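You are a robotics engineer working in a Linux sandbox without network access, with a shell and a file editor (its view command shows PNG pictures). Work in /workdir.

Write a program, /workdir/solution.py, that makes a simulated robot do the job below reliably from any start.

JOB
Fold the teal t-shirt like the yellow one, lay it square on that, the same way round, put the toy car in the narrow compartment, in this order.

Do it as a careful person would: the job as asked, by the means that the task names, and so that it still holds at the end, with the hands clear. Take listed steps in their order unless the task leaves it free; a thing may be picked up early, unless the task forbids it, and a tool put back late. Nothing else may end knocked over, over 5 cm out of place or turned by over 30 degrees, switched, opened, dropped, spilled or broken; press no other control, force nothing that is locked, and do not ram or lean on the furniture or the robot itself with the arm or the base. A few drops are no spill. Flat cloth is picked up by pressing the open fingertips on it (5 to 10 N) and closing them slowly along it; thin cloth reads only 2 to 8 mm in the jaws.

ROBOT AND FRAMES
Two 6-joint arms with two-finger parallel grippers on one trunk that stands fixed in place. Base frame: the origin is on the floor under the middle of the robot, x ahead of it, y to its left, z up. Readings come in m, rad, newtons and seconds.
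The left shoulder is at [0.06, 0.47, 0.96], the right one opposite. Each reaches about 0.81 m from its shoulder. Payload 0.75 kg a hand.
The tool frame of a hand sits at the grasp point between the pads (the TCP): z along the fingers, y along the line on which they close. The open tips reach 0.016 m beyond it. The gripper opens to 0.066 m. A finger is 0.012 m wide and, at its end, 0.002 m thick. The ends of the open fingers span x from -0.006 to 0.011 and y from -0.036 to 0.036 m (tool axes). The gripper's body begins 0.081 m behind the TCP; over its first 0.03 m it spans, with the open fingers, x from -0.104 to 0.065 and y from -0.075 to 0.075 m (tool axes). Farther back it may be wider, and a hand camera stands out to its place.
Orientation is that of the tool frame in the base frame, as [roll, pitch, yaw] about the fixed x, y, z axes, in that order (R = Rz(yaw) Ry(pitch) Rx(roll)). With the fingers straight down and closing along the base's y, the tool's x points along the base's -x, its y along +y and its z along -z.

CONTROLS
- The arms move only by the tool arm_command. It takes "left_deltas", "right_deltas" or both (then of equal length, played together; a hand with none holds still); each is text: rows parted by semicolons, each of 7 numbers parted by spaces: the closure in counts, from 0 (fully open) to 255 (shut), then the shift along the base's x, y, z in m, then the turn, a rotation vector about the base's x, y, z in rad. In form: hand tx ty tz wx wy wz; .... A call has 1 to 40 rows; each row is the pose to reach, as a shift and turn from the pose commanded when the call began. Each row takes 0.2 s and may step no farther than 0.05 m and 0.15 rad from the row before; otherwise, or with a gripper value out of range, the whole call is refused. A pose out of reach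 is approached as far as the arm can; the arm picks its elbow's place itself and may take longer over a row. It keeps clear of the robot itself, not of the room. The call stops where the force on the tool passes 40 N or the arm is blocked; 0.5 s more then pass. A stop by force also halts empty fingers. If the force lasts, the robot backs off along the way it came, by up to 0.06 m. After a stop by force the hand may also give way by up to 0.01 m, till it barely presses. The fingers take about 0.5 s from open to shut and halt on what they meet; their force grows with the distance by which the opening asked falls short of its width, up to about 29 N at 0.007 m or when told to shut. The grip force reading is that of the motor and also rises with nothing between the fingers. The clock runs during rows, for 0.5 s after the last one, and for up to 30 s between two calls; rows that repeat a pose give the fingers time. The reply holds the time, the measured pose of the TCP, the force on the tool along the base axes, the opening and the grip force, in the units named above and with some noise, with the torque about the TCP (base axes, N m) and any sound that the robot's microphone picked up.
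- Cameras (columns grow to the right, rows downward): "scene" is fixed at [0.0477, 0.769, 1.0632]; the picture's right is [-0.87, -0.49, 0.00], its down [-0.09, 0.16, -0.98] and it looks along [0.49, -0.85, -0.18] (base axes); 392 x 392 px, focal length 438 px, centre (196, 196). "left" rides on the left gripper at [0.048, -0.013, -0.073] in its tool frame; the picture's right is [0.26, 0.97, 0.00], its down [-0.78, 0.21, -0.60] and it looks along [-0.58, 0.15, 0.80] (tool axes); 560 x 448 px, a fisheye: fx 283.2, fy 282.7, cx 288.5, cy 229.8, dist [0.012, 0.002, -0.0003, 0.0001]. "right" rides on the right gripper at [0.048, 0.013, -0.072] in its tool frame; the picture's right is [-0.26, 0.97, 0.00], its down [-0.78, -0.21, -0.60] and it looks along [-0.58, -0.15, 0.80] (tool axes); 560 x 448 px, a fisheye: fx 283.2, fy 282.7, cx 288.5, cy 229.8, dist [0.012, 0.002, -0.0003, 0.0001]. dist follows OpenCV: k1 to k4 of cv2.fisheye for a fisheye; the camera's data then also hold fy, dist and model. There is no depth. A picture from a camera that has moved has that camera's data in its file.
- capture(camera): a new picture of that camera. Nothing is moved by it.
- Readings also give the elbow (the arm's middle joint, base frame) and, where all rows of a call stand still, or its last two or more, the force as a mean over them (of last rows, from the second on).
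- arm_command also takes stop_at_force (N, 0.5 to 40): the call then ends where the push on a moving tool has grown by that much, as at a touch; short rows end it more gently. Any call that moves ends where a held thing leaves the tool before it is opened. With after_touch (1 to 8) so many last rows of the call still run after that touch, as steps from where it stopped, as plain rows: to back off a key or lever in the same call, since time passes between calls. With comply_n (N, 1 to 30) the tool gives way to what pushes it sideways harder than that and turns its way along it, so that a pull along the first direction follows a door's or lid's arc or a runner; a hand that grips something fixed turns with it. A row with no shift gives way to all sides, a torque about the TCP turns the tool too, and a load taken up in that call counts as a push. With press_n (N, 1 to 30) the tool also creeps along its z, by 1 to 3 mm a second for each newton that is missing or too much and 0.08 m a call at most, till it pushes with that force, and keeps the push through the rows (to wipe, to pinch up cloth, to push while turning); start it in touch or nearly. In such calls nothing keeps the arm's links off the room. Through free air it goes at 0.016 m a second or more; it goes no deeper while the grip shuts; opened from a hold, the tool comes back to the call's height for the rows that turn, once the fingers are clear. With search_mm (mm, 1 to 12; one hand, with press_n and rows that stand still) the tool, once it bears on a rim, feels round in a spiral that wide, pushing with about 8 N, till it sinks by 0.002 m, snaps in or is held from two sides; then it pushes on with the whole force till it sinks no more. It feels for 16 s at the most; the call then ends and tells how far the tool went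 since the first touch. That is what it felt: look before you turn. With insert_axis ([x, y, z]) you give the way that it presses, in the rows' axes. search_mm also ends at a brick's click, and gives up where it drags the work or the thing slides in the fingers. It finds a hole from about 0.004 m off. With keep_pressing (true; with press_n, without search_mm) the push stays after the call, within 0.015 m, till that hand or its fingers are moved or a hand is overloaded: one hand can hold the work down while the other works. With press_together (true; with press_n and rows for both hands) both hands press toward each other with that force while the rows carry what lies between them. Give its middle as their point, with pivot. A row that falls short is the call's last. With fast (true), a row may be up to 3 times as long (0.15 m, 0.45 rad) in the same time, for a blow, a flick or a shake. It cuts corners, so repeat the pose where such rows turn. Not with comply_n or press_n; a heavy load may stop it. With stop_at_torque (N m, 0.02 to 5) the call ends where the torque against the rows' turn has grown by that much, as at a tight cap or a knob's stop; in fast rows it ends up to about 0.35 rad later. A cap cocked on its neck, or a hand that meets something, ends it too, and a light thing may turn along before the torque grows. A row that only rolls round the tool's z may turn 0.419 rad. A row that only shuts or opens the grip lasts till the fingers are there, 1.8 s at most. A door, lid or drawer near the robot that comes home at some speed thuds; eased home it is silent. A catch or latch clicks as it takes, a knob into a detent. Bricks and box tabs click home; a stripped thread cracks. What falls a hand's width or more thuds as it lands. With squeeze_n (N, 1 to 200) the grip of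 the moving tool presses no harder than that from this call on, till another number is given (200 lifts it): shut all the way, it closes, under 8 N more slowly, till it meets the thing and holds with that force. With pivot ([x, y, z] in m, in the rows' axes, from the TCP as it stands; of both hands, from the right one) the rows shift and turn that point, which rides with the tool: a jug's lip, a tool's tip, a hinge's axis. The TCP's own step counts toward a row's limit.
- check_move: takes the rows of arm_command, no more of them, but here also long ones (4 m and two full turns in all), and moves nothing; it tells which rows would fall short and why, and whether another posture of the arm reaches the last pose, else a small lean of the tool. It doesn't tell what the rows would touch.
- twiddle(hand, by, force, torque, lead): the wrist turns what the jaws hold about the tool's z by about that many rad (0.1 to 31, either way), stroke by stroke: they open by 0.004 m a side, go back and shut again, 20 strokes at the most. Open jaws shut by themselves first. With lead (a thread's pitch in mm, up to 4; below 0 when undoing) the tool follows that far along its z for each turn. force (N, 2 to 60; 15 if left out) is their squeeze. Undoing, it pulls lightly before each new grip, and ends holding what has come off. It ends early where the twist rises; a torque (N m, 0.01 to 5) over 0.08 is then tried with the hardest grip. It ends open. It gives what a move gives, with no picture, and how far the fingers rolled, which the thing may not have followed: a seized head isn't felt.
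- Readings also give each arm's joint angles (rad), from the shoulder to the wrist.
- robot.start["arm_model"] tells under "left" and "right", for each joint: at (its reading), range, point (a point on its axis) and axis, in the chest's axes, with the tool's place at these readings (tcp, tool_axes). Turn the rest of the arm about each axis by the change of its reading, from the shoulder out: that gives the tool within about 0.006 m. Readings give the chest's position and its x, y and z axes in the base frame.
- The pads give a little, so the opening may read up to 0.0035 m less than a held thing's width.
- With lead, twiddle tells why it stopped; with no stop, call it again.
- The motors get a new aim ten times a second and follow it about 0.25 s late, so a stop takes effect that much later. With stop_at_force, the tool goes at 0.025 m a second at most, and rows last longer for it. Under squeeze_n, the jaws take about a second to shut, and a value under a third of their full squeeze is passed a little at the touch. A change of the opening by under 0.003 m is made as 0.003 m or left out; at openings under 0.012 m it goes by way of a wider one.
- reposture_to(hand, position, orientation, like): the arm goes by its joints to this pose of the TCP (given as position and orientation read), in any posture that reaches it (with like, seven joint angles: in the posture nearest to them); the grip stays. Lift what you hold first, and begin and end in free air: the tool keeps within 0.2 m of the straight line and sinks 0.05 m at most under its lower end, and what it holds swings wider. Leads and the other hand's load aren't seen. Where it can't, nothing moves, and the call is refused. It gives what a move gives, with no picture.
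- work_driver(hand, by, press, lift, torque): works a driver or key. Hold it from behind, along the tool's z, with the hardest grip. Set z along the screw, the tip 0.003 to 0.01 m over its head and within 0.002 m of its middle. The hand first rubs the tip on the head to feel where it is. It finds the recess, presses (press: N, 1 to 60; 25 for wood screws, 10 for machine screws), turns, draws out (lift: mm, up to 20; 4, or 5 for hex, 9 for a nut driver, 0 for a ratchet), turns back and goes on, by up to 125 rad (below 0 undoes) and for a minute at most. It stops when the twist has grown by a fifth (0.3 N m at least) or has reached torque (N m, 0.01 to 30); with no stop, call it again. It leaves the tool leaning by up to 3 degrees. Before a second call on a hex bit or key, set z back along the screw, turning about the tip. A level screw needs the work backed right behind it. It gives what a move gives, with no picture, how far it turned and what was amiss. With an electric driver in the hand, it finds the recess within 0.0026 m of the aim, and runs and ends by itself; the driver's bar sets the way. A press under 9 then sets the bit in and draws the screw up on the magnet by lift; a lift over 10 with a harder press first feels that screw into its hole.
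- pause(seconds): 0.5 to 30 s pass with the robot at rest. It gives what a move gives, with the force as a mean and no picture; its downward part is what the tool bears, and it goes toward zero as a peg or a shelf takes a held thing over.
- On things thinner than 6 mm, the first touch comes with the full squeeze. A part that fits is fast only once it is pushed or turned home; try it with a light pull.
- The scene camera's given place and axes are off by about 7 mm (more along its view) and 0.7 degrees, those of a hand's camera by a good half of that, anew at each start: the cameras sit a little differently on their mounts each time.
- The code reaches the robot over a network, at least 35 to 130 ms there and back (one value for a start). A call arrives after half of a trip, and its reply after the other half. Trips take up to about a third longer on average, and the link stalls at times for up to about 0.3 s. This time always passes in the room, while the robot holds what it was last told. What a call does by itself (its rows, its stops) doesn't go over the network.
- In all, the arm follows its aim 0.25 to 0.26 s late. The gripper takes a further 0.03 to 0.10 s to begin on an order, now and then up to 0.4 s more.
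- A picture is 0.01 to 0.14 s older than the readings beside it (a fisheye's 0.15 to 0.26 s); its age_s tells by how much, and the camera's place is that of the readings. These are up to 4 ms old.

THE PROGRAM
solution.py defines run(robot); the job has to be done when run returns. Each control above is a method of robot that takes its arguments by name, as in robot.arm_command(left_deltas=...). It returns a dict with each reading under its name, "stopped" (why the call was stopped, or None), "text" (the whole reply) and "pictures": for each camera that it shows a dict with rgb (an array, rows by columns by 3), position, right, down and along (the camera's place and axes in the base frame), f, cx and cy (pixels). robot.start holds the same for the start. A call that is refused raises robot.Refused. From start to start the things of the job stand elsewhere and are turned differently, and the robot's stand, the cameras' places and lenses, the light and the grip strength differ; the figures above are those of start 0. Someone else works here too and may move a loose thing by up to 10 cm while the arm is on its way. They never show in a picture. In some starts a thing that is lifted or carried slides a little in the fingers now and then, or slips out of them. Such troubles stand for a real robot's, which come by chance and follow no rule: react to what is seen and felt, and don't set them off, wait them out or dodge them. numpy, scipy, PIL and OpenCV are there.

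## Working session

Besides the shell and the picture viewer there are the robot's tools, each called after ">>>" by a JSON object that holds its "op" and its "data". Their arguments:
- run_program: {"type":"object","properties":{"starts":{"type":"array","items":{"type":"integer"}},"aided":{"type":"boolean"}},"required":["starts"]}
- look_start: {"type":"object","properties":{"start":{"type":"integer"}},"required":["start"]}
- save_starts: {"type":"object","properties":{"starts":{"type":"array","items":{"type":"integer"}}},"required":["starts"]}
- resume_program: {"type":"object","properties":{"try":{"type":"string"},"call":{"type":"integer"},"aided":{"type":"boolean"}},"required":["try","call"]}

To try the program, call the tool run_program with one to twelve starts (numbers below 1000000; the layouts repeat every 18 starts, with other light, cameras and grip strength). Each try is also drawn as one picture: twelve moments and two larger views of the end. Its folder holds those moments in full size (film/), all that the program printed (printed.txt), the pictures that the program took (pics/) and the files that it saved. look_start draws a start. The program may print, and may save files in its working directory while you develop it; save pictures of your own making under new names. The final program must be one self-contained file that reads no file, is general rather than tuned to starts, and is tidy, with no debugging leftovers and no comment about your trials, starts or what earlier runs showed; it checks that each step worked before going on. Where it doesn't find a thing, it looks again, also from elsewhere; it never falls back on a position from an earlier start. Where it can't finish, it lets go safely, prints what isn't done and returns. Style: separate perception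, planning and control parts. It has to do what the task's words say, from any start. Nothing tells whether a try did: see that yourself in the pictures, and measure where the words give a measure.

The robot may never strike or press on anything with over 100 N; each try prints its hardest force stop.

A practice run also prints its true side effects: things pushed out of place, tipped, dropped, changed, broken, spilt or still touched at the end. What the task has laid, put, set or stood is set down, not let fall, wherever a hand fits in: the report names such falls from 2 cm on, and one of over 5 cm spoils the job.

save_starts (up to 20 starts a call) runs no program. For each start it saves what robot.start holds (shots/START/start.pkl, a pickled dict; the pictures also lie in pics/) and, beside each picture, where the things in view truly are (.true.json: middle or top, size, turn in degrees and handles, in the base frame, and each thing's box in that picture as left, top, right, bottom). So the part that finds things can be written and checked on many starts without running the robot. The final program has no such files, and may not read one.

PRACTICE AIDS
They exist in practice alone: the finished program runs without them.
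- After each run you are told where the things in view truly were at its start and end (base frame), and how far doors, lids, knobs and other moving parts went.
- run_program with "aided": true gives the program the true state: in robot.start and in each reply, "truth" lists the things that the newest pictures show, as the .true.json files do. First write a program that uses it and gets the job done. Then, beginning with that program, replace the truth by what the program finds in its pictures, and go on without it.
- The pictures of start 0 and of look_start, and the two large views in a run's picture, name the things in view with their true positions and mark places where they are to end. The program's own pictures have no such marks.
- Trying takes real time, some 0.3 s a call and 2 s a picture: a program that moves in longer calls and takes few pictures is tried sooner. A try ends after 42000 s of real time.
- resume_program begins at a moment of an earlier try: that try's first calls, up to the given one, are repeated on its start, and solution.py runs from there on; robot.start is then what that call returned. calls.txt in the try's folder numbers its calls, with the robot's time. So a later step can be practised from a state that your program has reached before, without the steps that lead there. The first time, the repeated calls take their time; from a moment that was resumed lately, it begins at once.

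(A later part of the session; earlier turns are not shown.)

>>> {"op": "run_program", "data": {"starts": [155,173,191,158,159,160,161,162,163,154,151,157], "aided": true}}

```text
start 155: the program ran to its end; ended at 372 s after 207 calls; force stops 1, the hardest at 40 N; side effects: none; picture: runs/077_start155/film.png
truly, at the start (base frame, m): teal t-shirt middle [0.569, 0.298, 0.762], its own corners (two of the hem, then the upper outer ends) [[0.482, 0.307, 0.742], [0.547, 0.216, 0.741], [0.608, 0.219, 0.741], [0.482, 0.381, 0.741]], the middle of its top edge [0.628, 0.284, 0.742], 25% lying open; toy car middle [0.444, -0.375, 0.759], turned -73.0 degrees; narrow compartment top [0.612, -0.264, 0.77], turned -116.0 degrees; pink gift box middle [0.722, -0.316, 0.774], turned -116.0 degrees
truly, at the end (base frame, m): teal t-shirt middle [0.456, -0.212, 0.799], its own corners (two of the hem, then the upper outer ends) [[0.504, -0.155, 0.797], [0.516, -0.187, 0.79], [0.458, -0.163, 0.811], [0.436, -0.175, 0.802]], the middle of its top edge [0.547, -0.201, 0.788], 29% lying open; toy car middle [0.444, -0.435, 0.759], turned -86.0 degrees; narrow compartment top [0.313, -0.26, 0.77], turned -71.0 degrees; folded yellow t-shirt middle [0.459, -0.209, 0.774], turned -71.0 degrees; pink gift box middle [0.429, -0.221, 0.774], turned -71.0 degrees; folded white t-shirt middle [0.459, -0.206, 0.754], turned -71.0 degrees
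Trouble in lay_on_pile: an arm is held up: stopped in row 4 (left hand): the force on the tool passed its limit at 40 N (the readings are from after the stop); the commanded pose is now the measured one
The shirt is folded anew: its collar is off the middle
halted

start 173: the program ran to its end; ended at 452 s after 247 calls; force stops 0; side effects: none; picture: runs/077_start173/film.png
truly, at the start (base frame, m): teal t-shirt middle [0.569, 0.298, 0.762], its own corners (two of the hem, then the upper outer ends) [[0.482, 0.307, 0.742], [0.547, 0.216, 0.741], [0.608, 0.219, 0.741], [0.482, 0.381, 0.741]], the middle of its top edge [0.628, 0.284, 0.742], 25% lying open; toy car middle [0.444, -0.375, 0.759], turned -73.0 degrees; narrow compartment top [0.612, -0.264, 0.77], turned -116.0 degrees
truly, at the end (base frame, m): teal t-shirt middle [0.751, -0.315, 0.798], its own corners (two of the hem, then the upper outer ends) [[0.838, -0.289, 0.79], [0.824, -0.356, 0.792], [0.787, -0.319, 0.791], [0.738, -0.283, 0.805]], the middle of its top edge [0.837, -0.346, 0.805], 27% lying open; toy car middle [0.599, -0.263, 0.789], turned -114.0 degrees; narrow compartment top [0.604, -0.262, 0.77], turned -114.0 degrees; small glue bottle middle [0.535, -0.57, 0.793], turned -90.0 degrees; pink gift box middle [0.715, -0.312, 0.774], turned -114.0 degrees
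undone []

start 191: the program ran to its end; ended at 450 s after 252 calls; force stops 0; side effects: none; picture: runs/077_start191/film.png
truly, at the start (base frame, m): teal t-shirt middle [0.569, 0.298, 0.762], its own corners (two of the hem, then the upper outer ends) [[0.482, 0.307, 0.742], [0.547, 0.216, 0.741], [0.608, 0.219, 0.741], [0.481, 0.381, 0.741]], the middle of its top edge [0.628, 0.284, 0.742], 25% lying open; toy car middle [0.445, -0.375, 0.759], turned -73.0 degrees; narrow compartment top [0.612, -0.264, 0.77], turned -116.0 degrees
truly, at the end (base frame, m): teal t-shirt middle [0.737, -0.315, 0.8], its own corners (two of the hem, then the upper outer ends) [[0.797, -0.293, 0.789], [0.786, -0.344, 0.793], [0.77, -0.276, 0.807], [0.739, -0.28, 0.8]], the middle of its top edge [0.828, -0.331, 0.786], 28% lying open; toy car middle [0.598, -0.263, 0.789], turned -116.0 degrees; narrow compartment top [0.601, -0.263, 0.77], turned -115.0 degrees; small glue bottle middle [0.535, -0.57, 0.793], turned -90.0 degrees; pink gift box middle [0.712, -0.314, 0.774], turned -115.0 degrees
undone []

start 158: the program ran to its end; ended at 455 s after 252 calls; force stops 0; side effects: none; picture: runs/077_start158/film.png
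truly, at the start (base frame, m): teal t-shirt middle [0.465, 0.269, 0.762], its own corners (two of the hem, then the upper outer ends) [[0.381, 0.292, 0.742], [0.432, 0.192, 0.741], [0.492, 0.185, 0.741], [0.391, 0.365, 0.741]], the middle of its top edge [0.522, 0.246, 0.742], 25% lying open; toy car middle [0.348, -0.358, 0.759], turned -56.0 degrees; narrow compartment top [0.505, -0.282, 0.77], turned -99.0 degrees; pink gift box middle [0.625, -0.302, 0.774], turned -99.0 degrees; folded yellow t-shirt middle [0.657, -0.306, 0.774], turned -99.0 degrees; folded white t-shirt middle [0.656, -0.307, 0.754], turned -99.0 degrees; spare roller sleeve middle [0.463, -0.495, 0.77], turned 90.0 degrees; small glue bottle middle [0.385, -0.52, 0.793], turned -90.0 degrees
truly, at the end (base frame, m): teal t-shirt middle [0.656, -0.296, 0.798], its own corners (two of the hem, then the upper outer ends) [[0.733, -0.297, 0.802], [0.73, -0.313, 0.798], [0.692, -0.254, 0.803], [0.645, -0.271, 0.794]], the middle of its top edge [0.741, -0.303, 0.788], 26% lying open; toy car middle [0.5, -0.275, 0.789], turned -98.0 degrees; narrow compartment top [0.502, -0.28, 0.77], turned -98.0 degrees; small glue bottle middle [0.385, -0.52, 0.793], turned -90.0 degrees; spare roller sleeve middle [0.463, -0.495, 0.77], turned 90.0 degrees; pink gift box middle [0.623, -0.296, 0.774], turned -98.0 degrees; spare roller sleeve middle [0.463, -0.558, 0.77], turned 90.0 degrees; round paste brush middle [0.296, -0.554, 0.757], turned 0.0 degrees; small glue bottle middle [0.385, -0.592, 0.793], turned -70.0 degrees; folded yellow t-shirt middle [0.657, -0.299, 0.774], turned -98.0 degrees; folded white t-shirt middle [0.656, -0.3, 0.754], turned -98.0 degrees
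undone []

start 159: the program ran to its end; ended at 490 s after 288 calls; force stops 0; side effects: none; picture: runs/077_start159/film.png
truly, at the start (base frame, m): teal t-shirt middle [0.411, 0.293, 0.762], its own corners (two of the hem, then the upper outer ends) [[0.327, 0.271, 0.742], [0.42, 0.21, 0.741], [0.475, 0.234, 0.741], [0.299, 0.34, 0.741]], the middle of its top edge [0.471, 0.302, 0.742], 26% lying open; toy car middle [0.338, -0.162, 0.759], turned -149.0 degrees; narrow compartment top [0.496, -0.21, 0.77], turned -106.0 degrees; pink gift box middle [0.613, -0.245, 0.774], turned -106.0 degrees; folded yellow t-shirt middle [0.645, -0.253, 0.774], turned -106.0 degrees
truly, at the end (base frame, m): teal t-shirt middle [0.64, -0.239, 0.799], its own corners (two of the hem, then the upper outer ends) [[0.708, -0.243, 0.804], [0.702, -0.252, 0.79], [0.663, -0.194, 0.809], [0.636, -0.223, 0.808]], the middle of its top edge [0.735, -0.269, 0.792], 27% lying open; toy car middle [0.493, -0.205, 0.789], turned -105.0 degrees; narrow compartment top [0.493, -0.209, 0.77], turned -105.0 degrees; small glue bottle middle [0.385, -0.52, 0.793], turned -90.0 degrees; spare roller sleeve middle [0.463, -0.495, 0.77], turned 90.0 degrees; pink gift box middle [0.611, -0.241, 0.774], turned -105.0 degrees; round paste brush middle [0.296, -0.554, 0.757], turned 0.0 degrees; folded yellow t-shirt middle [0.645, -0.249, 0.774], turned -106.0 degrees; spare roller sleeve middle [0.463, -0.558, 0.77], turned 90.0 degrees; small glue bottle middle [0.385, -0.592, 0.793], turned -70.0 degrees; folded white t-shirt middle [0.642, -0.25, 0.754], turned -106.0 degrees
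undone []

start 160: the program ran to its end; ended at 506 s after 284 calls; force stops 0; side effects: none; picture: runs/077_start160/film.png
truly, at the start (base frame, m): teal t-shirt middle [0.464, 0.357, 0.762], its own corners (two of the hem, then the upper outer ends) [[0.38, 0.38, 0.742], [0.43, 0.28, 0.741], [0.49, 0.273, 0.741], [0.391, 0.453, 0.741]], the middle of its top edge [0.521, 0.334, 0.742], 26% lying open; toy car middle [0.401, -0.311, 0.759], turned 64.0 degrees; narrow compartment top [0.312, -0.104, 0.77], turned -90.0 degrees; pink gift box middle [0.434, -0.104, 0.774], turned -90.0 degrees; folded yellow t-shirt middle [0.467, -0.103, 0.774], turned -90.0 degrees; folded white t-shirt middle [0.467, -0.104, 0.754], turned -90.0 degrees
truly, at the end (base frame, m): teal t-shirt middle [0.459, -0.102, 0.798], its own corners (two of the hem, then the upper outer ends) [[0.528, -0.094, 0.793], [0.522, -0.118, 0.791], [0.473, -0.069, 0.804], [0.457, -0.076, 0.795]], the middle of its top edge [0.563, -0.113, 0.786], 29% lying open; toy car middle [0.311, -0.108, 0.789], turned 88.0 degrees; narrow compartment top [0.313, -0.105, 0.77], turned -91.0 degrees; small glue bottle middle [0.385, -0.42, 0.793], turned -90.0 degrees; spare roller sleeve middle [0.463, -0.395, 0.77], turned 90.0 degrees; small glue bottle middle [0.385, -0.492, 0.793], turned -70.0 degrees; spare roller sleeve middle [0.463, -0.458, 0.77], turned 90.0 degrees; round paste brush middle [0.296, -0.454, 0.757], turned 0.0 degrees; folded yellow t-shirt middle [0.467, -0.107, 0.774], turned -91.0 degrees; pink gift box middle [0.435, -0.107, 0.774], turned -91.0 degrees; spare roller sleeve middle [0.463, -0.521, 0.77], turned 90.0 degrees; folded white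 t-shirt middle [0.468, -0.108, 0.754], turned -91.0 degrees; red nozzle cap middle [0.355, -0.56, 0.751], turned 90.0 degrees; red nozzle cap middle [0.4, -0.56, 0.751], turned 90.0 degrees; spare roller sleeve middle [0.463, -0.584, 0.77], turned 90.0 degrees
undone []

start 161: the program ran to its end; ended at 440 s after 256 calls; force stops 0; side effects: none; picture: runs/077_start161/film.png
truly, at the start (base frame, m): teal t-shirt middle [0.487, 0.161, 0.762], its own corners (two of the hem, then the upper outer ends) [[0.401, 0.156, 0.742], [0.48, 0.077, 0.741], [0.539, 0.09, 0.741], [0.387, 0.228, 0.741]], the middle of its top edge [0.548, 0.157, 0.742], 25% lying open; toy car middle [0.38, -0.346, 0.759], turned -87.0 degrees; narrow compartment top [0.488, -0.366, 0.77], turned -83.0 degrees; pink gift box middle [0.609, -0.352, 0.774], turned -83.0 degrees; folded yellow t-shirt middle [0.641, -0.347, 0.774], turned -83.0 degrees; folded white t-shirt middle [0.642, -0.345, 0.754], turned -83.0 degrees; spare roller sleeve middle [0.513, -0.645, 0.77], turned 90.0 degrees; small glue bottle middle [0.435, -0.67, 0.793], turned -90.0 degrees; spare roller sleeve middle [0.513, -0.708, 0.77], turned 90.0 degrees; round paste brush middle [0.346, -0.704, 0.757], turned 0.0 degrees; small glue bottle middle [0.435, -0.742, 0.793], turned -70.0 degrees
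truly, at the end (base frame, m): teal t-shirt middle [0.626, -0.348, 0.8], its own corners (two of the hem, then the upper outer ends) [[0.673, -0.296, 0.796], [0.658, -0.341, 0.79], [0.634, -0.294, 0.809], [0.687, -0.397, 0.802]], the middle of its top edge [0.691, -0.324, 0.786], 24% lying open; toy car middle [0.484, -0.367, 0.789], turned -83.0 degrees; narrow compartment top [0.485, -0.369, 0.77], turned -82.0 degrees; pink gift box middle [0.606, -0.353, 0.774], turned -82.0 degrees; folded yellow t-shirt middle [0.64, -0.347, 0.774], turned -83.0 degrees; folded white t-shirt middle [0.64, -0.345, 0.754], turned -83.0 degrees
undone []

start 162: the program ran to its end; ended at 490 s after 279 calls; force stops 0; side effects: none; picture: runs/077_start162/film.png
truly, at the start (base frame, m): teal t-shirt middle [0.573, 0.34, 0.762], its own corners (two of the hem, then the upper outer ends) [[0.488, 0.322, 0.742], [0.578, 0.256, 0.741], [0.635, 0.278, 0.741], [0.464, 0.392, 0.741]], the middle of its top edge [0.634, 0.346, 0.742], 26% lying open; toy car middle [0.475, -0.253, 0.759], turned 115.0 degrees; narrow compartment top [0.601, -0.318, 0.77], turned -82.0 degrees
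truly, at the end (base frame, m): teal t-shirt middle [0.744, -0.296, 0.798], its own corners (two of the hem, then the upper outer ends) [[0.801, -0.266, 0.793], [0.796, -0.295, 0.79], [0.745, -0.283, 0.807], [0.722, -0.268, 0.794]], the middle of its top edge [0.85, -0.293, 0.786], 30% lying open; toy car middle [0.6, -0.315, 0.789], turned 98.0 degrees; narrow compartment top [0.601, -0.315, 0.77], turned -82.0 degrees; small glue bottle middle [0.485, -0.52, 0.793], turned -90.0 degrees; round paste brush middle [0.396, -0.554, 0.757], turned 0.0 degrees; spare roller sleeve middle [0.563, -0.495, 0.77], turned 90.0 degrees; small glue bottle middle [0.485, -0.592, 0.793], turned -70.0 degrees; pink gift box middle [0.721, -0.298, 0.774], turned -82.0 degrees
Trouble in stow_car: the right hand lost its hold
undone []

start 163: the program ran to its end; ended at 437 s after 247 calls; force stops 0; side effects: none; picture: runs/077_start163/film.png
truly, at the start (base frame, m): teal t-shirt middle [0.519, 0.275, 0.762], its own corners (two of the hem, then the upper outer ends) [[0.433, 0.265, 0.742], [0.516, 0.191, 0.741], [0.575, 0.207, 0.741], [0.416, 0.337, 0.741]], the middle of its top edge [0.58, 0.275, 0.742], 26% lying open; toy car middle [0.458, -0.416, 0.759], turned 60.0 degrees; narrow compartment top [0.62, -0.337, 0.77], turned -63.0 degrees
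truly, at the end (base frame, m): teal t-shirt middle [0.747, -0.25, 0.798], its own corners (two of the hem, then the upper outer ends) [[0.797, -0.211, 0.795], [0.821, -0.242, 0.795], [0.765, -0.229, 0.79], [0.717, -0.24, 0.798]], the middle of its top edge [0.831, -0.205, 0.787], 29% lying open; toy car middle [0.616, -0.329, 0.789], turned 119.0 degrees; narrow compartment top [0.618, -0.332, 0.77], turned -61.0 degrees; small glue bottle middle [0.485, -0.52, 0.793], turned -90.0 degrees; round paste brush middle [0.396, -0.56, 0.757], turned 0.0 degrees; spare roller sleeve middle [0.563, -0.495, 0.77], turned 90.0 degrees; small glue bottle middle [0.485, -0.592, 0.793], turned -70.0 degrees
undone []

start 154: the program ran to its end; ended at 509 s after 283 calls; force stops 0; side effects: none; picture: runs/077_start154/film.png
truly, at the start (base frame, m): teal t-shirt middle [0.591, 0.444, 0.762], its own corners (two of the hem, then the upper outer ends) [[0.507, 0.466, 0.742], [0.558, 0.366, 0.741], [0.618, 0.36, 0.741], [0.517, 0.539, 0.741]], the middle of its top edge [0.648, 0.422, 0.742], 25% lying open; toy car middle [0.399, -0.311, 0.759], turned 84.0 degrees; narrow compartment top [0.515, -0.22, 0.77], turned -82.0 degrees; pink gift box middle [0.635, -0.203, 0.774], turned -82.0 degrees; folded yellow t-shirt middle [0.668, -0.198, 0.774], turned -82.0 degrees; folded white t-shirt middle [0.668, -0.196, 0.754], turned -82.0 degrees; small glue bottle middle [0.485, -0.42, 0.793], turned -90.0 degrees; round paste brush middle [0.396, -0.454, 0.757], turned 0.0 degrees; spare roller sleeve middle [0.563, -0.395, 0.77], turned 90.0 degrees
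truly, at the end (base frame, m): teal t-shirt middle [0.658, -0.205, 0.798], its own corners (two of the hem, then the upper outer ends) [[0.713, -0.181, 0.793], [0.712, -0.214, 0.796], [0.66, -0.203, 0.789], [0.637, -0.172, 0.794]], the middle of its top edge [0.759, -0.177, 0.787], 29% lying open; toy car middle [0.511, -0.219, 0.789], turned 97.0 degrees; narrow compartment top [0.512, -0.222, 0.77], turned -82.0 degrees; small glue bottle middle [0.485, -0.42, 0.793], turned -90.0 degrees; round paste brush middle [0.396, -0.454, 0.757], turned 0.0 degrees; small glue bottle middle [0.485, -0.492, 0.793], turned -70.0 degrees; spare roller sleeve middle [0.563, -0.395, 0.77], turned 90.0 degrees; pink gift box middle [0.633, -0.205, 0.774], turned -82.0 degrees; spare roller sleeve middle [0.563, -0.458, 0.77], turned 90.0 degrees; red nozzle cap middle [0.455, -0.56, 0.751], turned 90.0 degrees; spare roller sleeve middle [0.563, -0.521, 0.77], turned 90.0 degrees; folded yellow t-shirt middle [0.666, -0.199, 0.774], turned -82.0 degrees; red nozzle cap middle [0.5, -0.56, 0.751], turned 90.0 degrees
undone []

start 151: the program ran to its end; ended at 509 s after 288 calls; force stops 0; side effects: none; picture: runs/077_start151/film.png
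truly, at the start (base frame, m): teal t-shirt middle [0.474, 0.234, 0.762], its own corners (two of the hem, then the upper outer ends) [[0.391, 0.258, 0.742], [0.439, 0.157, 0.741], [0.499, 0.149, 0.741], [0.403, 0.331, 0.741]], the middle of its top edge [0.531, 0.21, 0.742], 26% lying open; toy car middle [0.397, -0.285, 0.759], turned 3.0 degrees; narrow compartment top [0.535, -0.376, 0.77], turned -96.0 degrees; pink gift box middle [0.656, -0.389, 0.774], turned -96.0 degrees; folded yellow t-shirt middle [0.689, -0.392, 0.774], turned -96.0 degrees; folded white t-shirt middle [0.688, -0.393, 0.754], turned -96.0 degrees
truly, at the end (base frame, m): teal t-shirt middle [0.68, -0.38, 0.798], its own corners (two of the hem, then the upper outer ends) [[0.737, -0.366, 0.8], [0.737, -0.391, 0.799], [0.703, -0.345, 0.804], [0.668, -0.362, 0.802]], the middle of its top edge [0.784, -0.39, 0.785], 28% lying open; toy car middle [0.529, -0.373, 0.789], turned 84.0 degrees; narrow compartment top [0.531, -0.375, 0.77], turned -95.0 degrees; pink gift box middle [0.653, -0.386, 0.774], turned -95.0 degrees; small glue bottle middle [0.435, -0.57, 0.793], turned -90.0 degrees; spare roller sleeve middle [0.513, -0.545, 0.77], turned 90.0 degrees; round paste brush middle [0.346, -0.604, 0.757], turned 0.0 degrees
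Trouble in fold_side: the right hand lost its hold
undone []

start 157: the program ran to its end; ended at 288 s after 153 calls; force stops 0; side effects: none; picture: runs/077_start157/film.png
truly, at the start (base frame, m): teal t-shirt middle [0.523, 0.363, 0.762], its own corners (two of the hem, then the upper outer ends) [[0.437, 0.374, 0.742], [0.5, 0.282, 0.741], [0.56, 0.283, 0.741], [0.437, 0.448, 0.741]], the middle of its top edge [0.582, 0.347, 0.742], 26% lying open; toy car middle [0.447, -0.27, 0.759], turned 84.0 degrees; narrow compartment top [0.599, -0.178, 0.77], turned -117.0 degrees; pink gift box middle [0.708, -0.233, 0.774], turned -117.0 degrees
truly, at the end (base frame, m): teal t-shirt middle [0.485, 0.114, 0.76], its own corners (two of the hem, then the upper outer ends) [[0.529, 0.157, 0.743], [0.546, 0.125, 0.745], [0.498, 0.159, 0.76], [0.532, 0.058, 0.761]], the middle of its top edge [0.566, 0.105, 0.76], 21% lying open; toy car middle [0.447, -0.27, 0.759], turned 84.0 degrees; narrow compartment top [0.592, -0.236, 0.77], turned -87.0 degrees; small glue bottle middle [0.485, -0.52, 0.793], turned -90.0 degrees; round paste brush middle [0.396, -0.554, 0.757], turned 0.0 degrees; spare roller sleeve middle [0.563, -0.495, 0.77], turned 90.0 degrees; pink gift box middle [0.714, -0.23, 0.774], turned -87.0 degrees; small glue bottle middle [0.485, -0.592, 0.793], turned -70.0 degrees
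The shirt is folded anew: it is not of the yellow one's size
halted
```

```bash
cd /workdir; ls; ls dev | head -100; cp -r src dev/src077 2>/dev/null; wc -l src/*.py; ls -d */ | tail -30
```

```text
cal
dev
pics
runs
shots
solution.py
src
start0
__pycache__
b56.sh
b59.sh
b60.sh
b61.sh
b63.sh
b69.sh
b77.sh
ba.py
base.py
benches.pkl
build.sh
chk.py
clean.py
crop.py
dry.py
ed.py
exp1.py
fric.py
g.sh
h.py
last.sh
layouts.py
lies
lines.py
m0.png
m12.png
m6.png
montage.py
ms.png
mv.py
necks0.pkl
necks1.pkl
nk.pkl
ov.py
packets.py
packs.pkl
pairs
pick.py
queue.txt
raw.py
rs.pkl
runviews.py
show.py
sol.py
src055
src056
src059
src060
src061
src062
src071
src072
src073
src_old
steps.py
steps2.py
steps3.py
steps4.py
t.png
t1.png
t_b.py
t_ba.py
t_bias.py
t_cal.py
t_car.py
t_cend.py
t_cls.py
t_col.py
t_cr.py
t_end.py
t_hem.py
t_hm.py
t_kin.py
t_len.py
t_lies.py
t_lies2.py
t_lo.py
t_m.py
t_m2.py
t_mg.py
t_neck.py
t_neck2.py
t_neck3.py
t_nk.py
t_nk2.py
t_nk3.py
t_o.py
t_os.py
t_pack.py
t_pack2.py
t_pack3.py
t_pair.py
t_park.py
t_pat.py
t_pics.py
t_plan.py
t_r.py
t_r2.py
t_rs.py
   204 src/a_geometry.py
   195 src/b1_calibration.py
   231 src/b2_things.py
   181 src/b3_shirt.py
   480 src/c_planning.py
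   277 src/d_control.py
   455 src/e_task.py
  2023 total
cal/
dev/
pics/
runs/
shots/
src/
start0/
```

```bash
cd /workdir; cat src/e_task.py
```

```text
# =====================================================================================
# The job
# =====================================================================================

MOST_STEPS = 40
VIEWPOINTS = ((-25, 0.0, -0.05), (20, 0.0, 0.04), (-55, 0.05, -0.12), (0, 0.12, 0.08), (-10, -0.08, 0.0))
FOLDING, LAYING, STOWING = "fold the t-shirt", "lay it on the yellow one", "put the car in the compartment"


class Job:
    """The steps of the job. Each looks first, checks what the last one left, and names the next."""

    def __init__(self, robot):
        self.robot = robot
        self.hands = Hands(robot)
        self.arms = self.hands.arms
        self.undone = [FOLDING, LAYING, STOWING]
        self.bench = self.room = self.box = self.pile = self.compartment = self.car = self.heap = None
        self.home = None            # where the box stood when it was first moved
        self.shirt_place = None
        self.collar = None          # the heading of the collar on the shirt that is being folded
        self.loose_end = None       # the heading in which a good corner to lift it by is to be sought
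        self.way_back = {}          # for each hand, how to put back what it holds
        self.back_is_up = False
        self.surveys = self.liftings = self.failed_liftings = self.turnings = self.foldings = 0

    def work(self, step, most=MOST_STEPS):
        """Go from step to step; one that fails is taken again, a few times."""
        troubles = 0
        for _ in range(most):
            try:
                if self.hands.adrift:
                    self.hands.rest()
                step, troubles = step(), 0
            except (Failure, ValueError, self.robot.Refused) as trouble:
                print(f"Trouble in {step.__name__}: {trouble}")
                self.let_go()
                troubles += step != self.spread
            if troubles > 2 and step in (self.fold_side, self.fold_across):
                step, troubles = self.start_again("it cannot be taken as it lies"), 0
            if step is None or troubles > 5:
                return

    # ---------------------------------------------------------------- looking

    def views_of(self, place, height):
        """Ever more pictures of a place, from several sides."""
        hand = "left" if place[1] > self.bench.right else "right"
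        views, side = [], SIDES[hand]
        self.hands.make_room_for(hand)
        for yaw, ahead, across in VIEWPOINTS:
            pose = viewing(self.arms[hand], place + [ahead, across * side], height, rad(yaw) * side)
            self.hands.travel(FULL_OPENING, **{hand: pose})
            views += self.hands.look(hand)
            yield views

    def look_at_shirt(self, level=0.004, height=0.45, enough=None):
        """Find the shirt; looks on till all of it is seen, or as much as is `enough`."""
        shirt = None
        for views in self.views_of(self.shirt_place, height):
            shirt = find_shirt(views, level)
            if shirt and (enough(shirt) if enough else shirt.whole and len(views) > 1):
                break
        if shirt is None:
            self.heap = None
            self.shirt_place = self.box.centre if self.shirt_place[1] > 0 else hanging_place(self.bench)
            raise Failure("the teal shirt is not seen")
        self.heap = shirt.block(0.0)._replace(top=TABLE_Z + 2 * PACKET_HEIGHT)
        self.shirt_place = self.heap.centre
        return shirt

    def look_at_box(self):
        """Find the box again, and with it what it holds; gives the pictures."""
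        for views in self.views_of(self.box.centre, 0.42):
            box = find_box(views, self.pile) if len(views) > 1 else None
            if box and dist(box.size, self.box.size) < 0.015:
                self.box_is_at(box._replace(size=self.box.size))
                return views
        raise Failure("the box is not seen")

    def box_is_at(self, box):
        self.pile, self.compartment = self.pile.carried(self.box, box), self.compartment.carried(self.box, box)
        self.box = box

    def floor_at(self, place):
        """The height of what a thing at this place would rest on."""
        if self.box.distance(place) > 0:
            return 0.0
        if self.compartment.distance(place) < 0.003:
            return COMPARTMENT_FLOOR
        return PILE_HEIGHT + PACKET_HEIGHT * (LAYING not in self.undone)

    def car_in(self, views):
        """The car in these pictures, on the table or in the box."""
        for floor in (0.0, COMPARTMENT_FLOOR, self.floor_at(self.pile.centre)):
            car = find_car(views, floor)
            if car and self.floor_at(car.centre) == floor:
                return car
        return None

    def look_at_car(self):
        """Find the car where it was last, else anywhere on the table."""
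        places = [np.array([self.bench.near + ahead, y]) for ahead in (0.15, 0.42) for y in (-0.4, -0.1, 0.2)]
        for place in [self.car.centre] + places:
            for views in itertools.islice(self.views_of(place, 0.33), 2):
                car = self.car_in(views[-1:])
                if car:
                    self.car = car
                    return
        raise Failure("the car is not seen")

    # ---------------------------------------------------------------- getting ready

    def survey(self):
        hands, views = self.hands, []
        shift = np.array([(0.0, 0.0, 0.0), (0.03, -0.05, 0.02), (-0.02, 0.04, 0.01)])[self.surveys % 3]
        self.surveys += 1
        for poses in survey_poses(shift):
            hands.travel(**poses)
            views += hands.look(*HANDS)
        table = calibrate(views, list(self.arms.values()))
        self.bench = bench_on(table)
        hands.aim = {h: hands.pose(h) for h in HANDS}
        self.pile, self.car = find_pile(views), find_car(views)
        self.box = self.pile and find_box(views, self.pile)
        shirt = find_shirt(views, 0.004)
        if not (self.box and self.car and shirt):
            raise Failure("not all things of the job are seen")
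        self.shirt_place = shirt.block(0.0).centre
        self.compartment = find_compartment(views, self.box, self.pile)
        self.room = Room(views, table, [self.box, self.car, shirt.block(0.0)])
        return self.spread

    def make_way(self, needed, wanted=()):
        """Take the car off the blocks that are needed, if may be to a place off those wanted later, too."""
        for _ in range(5):
            self.look_at_car()
            parking = parking_place(self.arms, self.bench, self.room, self.box, [*needed, *wanted], self.car)
            if min(block.distance(self.car.outline()).min() for block in needed) > 0.016:
                return
            if dist(self.car.centre, parking.centre) < 0.012:
                return
            self.carry_car(parking)
        raise Failure("the car stays in the way")

    def clear_bench(self):
        """Move the box and the car out of the space that folding takes; tells whether any was in it."""
        space, aside = folding_space(self.bench), box_off_the_bench(self.bench, self.home or self.box)
        box_in_it = self.box.offset(aside) > 0.03
        if box_in_it:
            self.make_way(passing(self.box, aside), [space])
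            self.move_box(aside, 0.015)
        car_in_it = space.distance(self.car.outline()).min() < 0
        if car_in_it:
            self.make_way([space], [self.box])
        return box_in_it or car_in_it

    # ---------------------------------------------------------------- folding

    def spread(self):
        """Lift the shirt by a sleeve, take its lowest corner, and lay it out with one side folded over."""
        hands, left = self.hands, self.arms["left"]
        self.undone = [FOLDING, LAYING, STOWING]
        shirt = self.look_at_shirt()
        if self.box.distance(shirt.outline).min() < 0 or self.shirt_place[1] < self.bench.right:
            return self.fetch
        if self.clear_bench():
            shirt = self.look_at_shirt()
        corner = corner_to_lift(left, shirt, self.bench, self.loose_end, self.failed_liftings)
        if corner is None:
            return self.fetch
        self.liftings, self.failed_liftings = self.liftings + 1, self.failed_liftings + 1
        hands.travel(FULL_OPENING, right=round_the_hanging_end(self.arms["right"], hanging_place(self.bench))[0])
        hands.pinch("left", lambda extra: corner_pinch(left, corner, 0.012 + extra), 0.03)
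        self.loose_end = self.heap = None
        hands.move(0.04, left=hoisting(left, hands.aim["left"], self.bench))
        span = self.take_hanging_end()
        hands.move(**diagonal_lay(self.arms, self.bench, span, EASY_LAY_X if self.liftings == 1 else FARTHEST_LAY_X))
        hands.release(["left"], 0.03)
        self.failed_liftings, self.turnings, self.loose_end = 0, 0, rad(-100 if self.liftings % 3 else 0)
        self.shirt_place = np.array([self.bench.near + 0.15, self.bench.right + 0.2])
        shirt = self.look_at_shirt(enough=lambda shirt: shirt.star is not None or len(shirt.views) > 1)
        lie = fit_pattern(shirt, OPEN_TOP)
        if lie.fit < 0.7 or dist(lie.table(HEM_CORNER), hands.pose("right").tip[:2]) > 0.09:
            raise Failure("the shirt has not come to lie open")
        return self.turn_over(shirt, lie)

    def take_hanging_end(self):
        """Take the hanging shirt's lowest end with the right hand; gives the length between the hands."""
        hands, arm, place, misses = self.hands, self.arms["right"], hanging_place(self.bench), 0
        for _ in range(5):
            arc = round_the_hanging_end(arm, place)
            views = hands.look("right", wait=1.0)
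            hands.move(0.04, 0.13, right=arc[1:])
            holder = hands.pose("left").tip
            ends = hanging_ends(views + hands.look("right"), holder)
            if not ends or dist(ends[0], holder) < 0.7 * HANGING_LENGTH:
                raise Failure("the shirt does not fall open")
            end = end_to_take(ends) + (0.008 * misses - 0.003) * UP
            if arm.radius(end) > LEVEL_REACH:
                place = within_level_reach(arm, place, end)
                hands.move(0.04, 0.13, right=round_the_hanging_end(arm, place)[1::-1])
                hands.move(0.01, left=holding_up(self.arms["left"], place))
                continue
            swing = free_approach(arm, place, end, ends, misses)
            way_there, way_back = (arc[1::-1], arc[:1]) if swing > 0 else ([], arc[::-1])
            approach = taking_the_end(arm, end, arm.bearing(place) + swing, 0.008 + 0.006 * misses)
            hands.move(0.03, opening=0.055, right=way_there + approach)
            hands.set_opening(["right"], SHUT, 2)
            if hands.holding["right"]:
                return dist(holder, end)
            hands.move(0.04, 0.13, FULL_OPENING, right=approach[:1] + way_back)
            misses += 1
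        raise Failure("the shirt's hanging end was not caught")

    def turn_over(self, shirt, lie):
        """Take the shoulder above the hem corner that the right hand holds, and lay the shirt on its other face."""
        hands = self.hands
        hands.pinch("left", lambda extra: shoulder_pinch(self.arms["left"], shirt, lie, 0.012 + extra), 0.026)
        held = hands.held()
        if not 0.27 < dist(held["left"].tip, held["right"].tip) < 0.36:
            raise Failure("the hands do not hold the ends of one side")
        self.back_is_up, self.heap = shirt.star is not None, None
        ways, turning = curtain_lay(self.arms, self.bench, held)
        self.turnings += 1
        hands.move(0.033, **ways)
        hands.move(0.02, right=turning)
        hands.release(HANDS)
        self.collar, self.shirt_place = np.pi / 2, np.array([self.bench.near + 0.15, self.bench.right + 0.18])
        return self.fold_side

    def fetch(self):
        """Bring a shirt that lies in the box or off the bench back onto the bench."""
        hand = min(HANDS, key=lambda h: self.arms[h].radius(self.shirt_place))
        shirt = self.look_at_shirt(self.floor_at(self.shirt_place) + 0.01)
        pose = fetching_pinch(self.arms[hand], shirt, self.loose_end, self.box, self.floor_at)
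        self.hands.make_room_for(hand)
        self.hands.pinch(hand, lambda extra: raised(pose, -extra), 0.04)
        self.hands.move(**{hand: raised(pose, 0.07)})
        self.put_down(hand)
        return self.spread

    def start_again(self, fault):
        print("The shirt is folded anew:", fault)
        self.foldings += 1
        return self.spread

    def leeway(self):
        """By how much the checks on the folds are eased, so that the job does not go round for ever."""
        return 0.002 * max(self.foldings - 1, 0)

    def fold(self, ways):
        """Make a fold with both hands; should one lose its hold, the other lays the cloth back."""
        self.way_back = {h: raised(pose, 0.015) for h, pose in self.hands.held().items()}
        self.hands.move(0.025, 0.13, **ways)
        self.way_back = {}

    def fold_side(self):
        """Once the shirt lies smooth with its back up, fold the side that is still open over it."""
        shirt = self.look_at_shirt()
        lie = fit_pattern(shirt, OPEN_SIDE)
        corner = shirt.corner_near(lie.table(HEM_CORNER))
        if lie.fit < 0.6 or abs(lie.angle) > rad(25) or corner is None or self.turnings > 5:
            return self.spread
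        folded = np.median(folded_edge(shirt, lie))
        if lie.fit < 0.85 or abs(folded - 0.078) > 0.025 or shirt.star is not None or not self.back_is_up:
            self.take_hem(corner)
            return self.turn_over(shirt, lie)
        self.collar = lie.angle + np.pi / 2
        self.hands.pinch("left", lambda extra: sleeve_pinch(self.arms["left"], shirt, lie, 0.013 + extra), 0.023)
        self.take_hem(corner)
        crease = np.clip(STRIP_WIDTH - folded, 0.076, 0.089)
        self.fold(side_fold(self.arms, lie, self.hands.held(), crease))
        self.hands.release(HANDS)
        return self.fold_across

    def take_hem(self, corner):
        self.hands.pinch("right", lambda extra: hem_pinch(self.arms["right"], corner, 0.02 + extra), 0.03, TWO_LAYERS)

    def fold_across(self):
        """Turn the strip's collar toward the robot, then fold the collar half over the hem half."""
        shirt = self.look_at_shirt(0.008, 0.48)
        strip = shirt.block(self.collar)
        if np.abs(strip.size - (STRIP_LENGTH, STRIP_WIDTH)).max() > 0.035 + self.leeway():
            return self.start_again("its sides are not folded in")
        if abs(wrap(strip.yaw - np.pi)) > rad(25):
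            self.hands.drag("left", strip_swing(self.arms["left"], self.bench, strip))
            self.collar, self.loose_end, self.shirt_place = np.pi, rad(10), np.array([self.bench.near + 0.17, 0.13])
            return self.fold_across
        strip = strip.facing(0.0)
        self.hands.scoop(flip_scoops(self.arms, shirt, strip), 0.045)
        self.fold(collar_flip(self.arms, self.bench, strip, self.hands.held()))
        self.hands.withdraw(0.04)
        self.loose_end, self.shirt_place = rad(45), self.shirt_place - [0.06, 0.0]
        return self.lay_on_pile

    # ---------------------------------------------------------------- laying

    def lay_on_pile(self):
        """Bring the box within reach of both hands, and carry the folded shirt onto the yellow one."""
        shirt = self.look_at_shirt(0.018, 0.38)
        packet = shirt.block(0.0)
        if self.box.distance(packet.centre) < 0.05:
            return self.smooth
        fault = packet_fault(shirt, packet, self.leeway() + 0.004)
        if fault:
            return self.start_again(fault)
        self.undone = [LAYING, STOWING]
        views = self.look_at_box()
        self.pile = find_pile(views) or self.pile
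        self.compartment = find_compartment(views, self.box, self.pile)
        scoops = carry_scoops(self.arms, shirt, packet)
        place = box_for_laying(self.arms, self.bench, self.room, self.box, self.pile, scoops)
        if place is not self.box:
            self.make_way(scooping_space(packet, scoops) + passing(self.box, place, self.home or self.box))
            self.slide_box(place)
            return self.lay_on_pile
        self.hands.scoop(scoops, 0.06)
        if min(self.hands.width.values()) < BOTH_HALVES - self.leeway():
            self.hands.withdraw(0.03)
            return self.start_again("its lower half has slid aside")
        self.shirt_place = self.pile.centre
        self.hands.move(0.02, 0.08, **carrying(self.arms, packet, self.hands.held(), self.hands.width, self.pile))
        self.hands.withdraw(0.03)
        return self.smooth

    def smooth(self):
        """Pat the laid shirt flat, where the fingers clear the box's walls."""
        shirt = self.look_at_shirt(PILE_HEIGHT + PACKET_HEIGHT, 0.42)
        poses = [pose for pose in pats(self.arms["right"], shirt, shirt.block(self.pile.yaw))
                 if np.abs(self.pile.local(pose.tip)).max() < 0.085]
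        if poses:
            self.hands.pat("right", poses)
        return self.check_pile

    def check_pile(self):
        shirt = self.look_at_shirt(PILE_HEIGHT + PACKET_HEIGHT, 0.42)
        fault = packet_fault(shirt, shirt.block(self.pile.yaw), self.leeway())
        if fault:
            return self.start_again(fault)
        self.look_at_box()
        local = self.pile.local(shirt.outline)
        if np.abs(np.abs([local.min(0), local.max(0)]) - PACKET_SIZE / 2).max() > 0.023 + self.leeway():
            return self.start_again("it does not lie square on the yellow one")
        self.undone = [STOWING]
        return self.put_box_back

    # ---------------------------------------------------------------- the car and the box

    def put_box_back(self):
        if self.home:
            self.move_box(self.home, 0.018)
            self.home = None
        return self.stow_car

    def stow_car(self):
        """Put the car into the narrow compartment, till it is seen there."""
        self.look_at_box()
        self.look_at_car()
        if self.compartment.distance(self.car.centre) > 0:
            self.carry_car(self.car._replace(centre=self.compartment.centre, yaw=self.compartment.yaw + np.pi / 2))
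            return self.stow_car
        self.undone = []
        return None

    def carry_car(self, goal):
        """Carry the car to its goal or, if no hand reaches both, to where the other hand can take it on."""
        hands, obstacles, place = self.hands, [self.box, self.heap], box_off_the_car(self.room, self.box, self.car)
        if place is not self.box:
            self.slide_box(place)
            return
        able = [h for h in HANDS if self.arms[h].radius([self.car.centre, goal.centre]).max() < CAR_REACH]
        hand = min(able or HANDS, key=lambda h: self.arms[h].radius(self.car.centre))
        arm = self.arms[hand]
        goal = goal if able else handover_place(self.arms, self.bench, self.room, obstacles, self.car)
        goal = goal._replace(top=TABLE_Z + self.floor_at(goal.centre) + CAR_HEIGHT)
        hands.make_room_for(hand)
        hands.travel(FULL_OPENING, **{hand: raised(car_grip(arm, self.car), 0.11)})
        car = self.car_in(hands.look(hand))
        if car is None or dist(car.centre, self.car.centre) > 0.02:
            raise Failure("the car is no longer where it was")
        grip = car_grip(arm, car)
        higher = hands.grip_body(hand, grip, CAR_BODY[1])
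        way = [raised(pose, higher) for pose in (grip, *car_way(arm, obstacles, car, goal))]
        self.way_back = {hand: way[-2::-1]}
        hands.move(0.022, **{hand: way[1:]})
        hands.move(0.012, **{hand: hands.corrected(hand, raised(car_grip(arm, goal), higher - 0.002))})
        hands.release([hand], hands.width[hand] + 0.006)
        self.car, self.way_back = goal, {}

    def move_box(self, place, leeway):
        """Slide the box till it is seen to stand at this place."""
        for attempt in range(4):
            self.look_at_box()
            if self.box.offset(place) < leeway + 0.005 * attempt:
                return
            self.slide_box(place)
        raise Failure("the box does not come to its place")

    def slide_box(self, place):
        """Take the box by its end wall and slide it."""
        hands, arm = self.hands, self.arms["right"]
        hands.make_room_for("right")
        hands.travel(0.03, right=wall_grip(arm, self.box, 0.17))
        hands.move(0.018, right=wall_grip(arm, self.box, 0.047))
        hands.set_opening(["right"], SHUT, 3)
        self.way_back = {"right": []}
        if not hands.holding["right"]:
            raise Failure("the box's wall was not caught")
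        self.home = self.home or self.box
        hands.move(0.02, 0.06, right=wall_grip(arm, place, 0.047, wall_twist(self.box, place)))
        hands.release(["right"], 0.03)
        self.way_back = {}
        self.box_is_at(place)

    # ---------------------------------------------------------------- ending

    def let_go(self):
        """Set down what the hands hold, and send them to rest."""
        hands = self.hands
        holding = [h for h in HANDS if hands.holding[h]][:1]
        hands.holding = {h: False for h in HANDS}
        for action in (lambda: hands.release([h for h in HANDS if h not in holding], 0.04),
                       *2 * [lambda: [self.put_down(h) for h in holding if hands.opening[h] == SHUT], hands.rest]):
            try:
                action()
            except (Failure, self.robot.Refused) as trouble:
                print("Trouble in letting go:", trouble)
        self.way_back = {}

    def put_down(self, hand):
        """Put what this hand holds back where it was taken, else on the bench."""
        hands, pose = self.hands, self.hands.aim[hand]
        on_the_table = self.heap and self.heap.centre[0] > self.bench.near + 0.05
        if hand in self.way_back:
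            hands.move(**{hand: self.way_back[hand]})
        elif on_the_table and pose.tip[2] < TABLE_Z + 0.06:
            hands.move(**{hand: Pose(np.maximum(pose.tip, [self.bench.near + 0.03, -1.0, 0.0]), pose.R)})
        else:
            self.shirt_place = hanging_place(self.bench)
            self.loose_end = self.arms[hand].bearing(self.shirt_place) + np.pi
            hands.make_room_for(hand)
            hands.move(0.035, **{hand: setting_down(self.arms[hand], pose, self.bench)})
        hands.release([hand], max(hands.width[hand] + 0.006, 0.04), 0.14)

    def tidy_up(self):
        self.put_box_back()
        self.hands.rest()


def run(robot):
    job = Job(robot)
    job.work(job.survey)
    job.work(job.tidy_up, 3)
    print("Not done: " + ", ".join(job.undone) if job.undone else "The job is done.")
```

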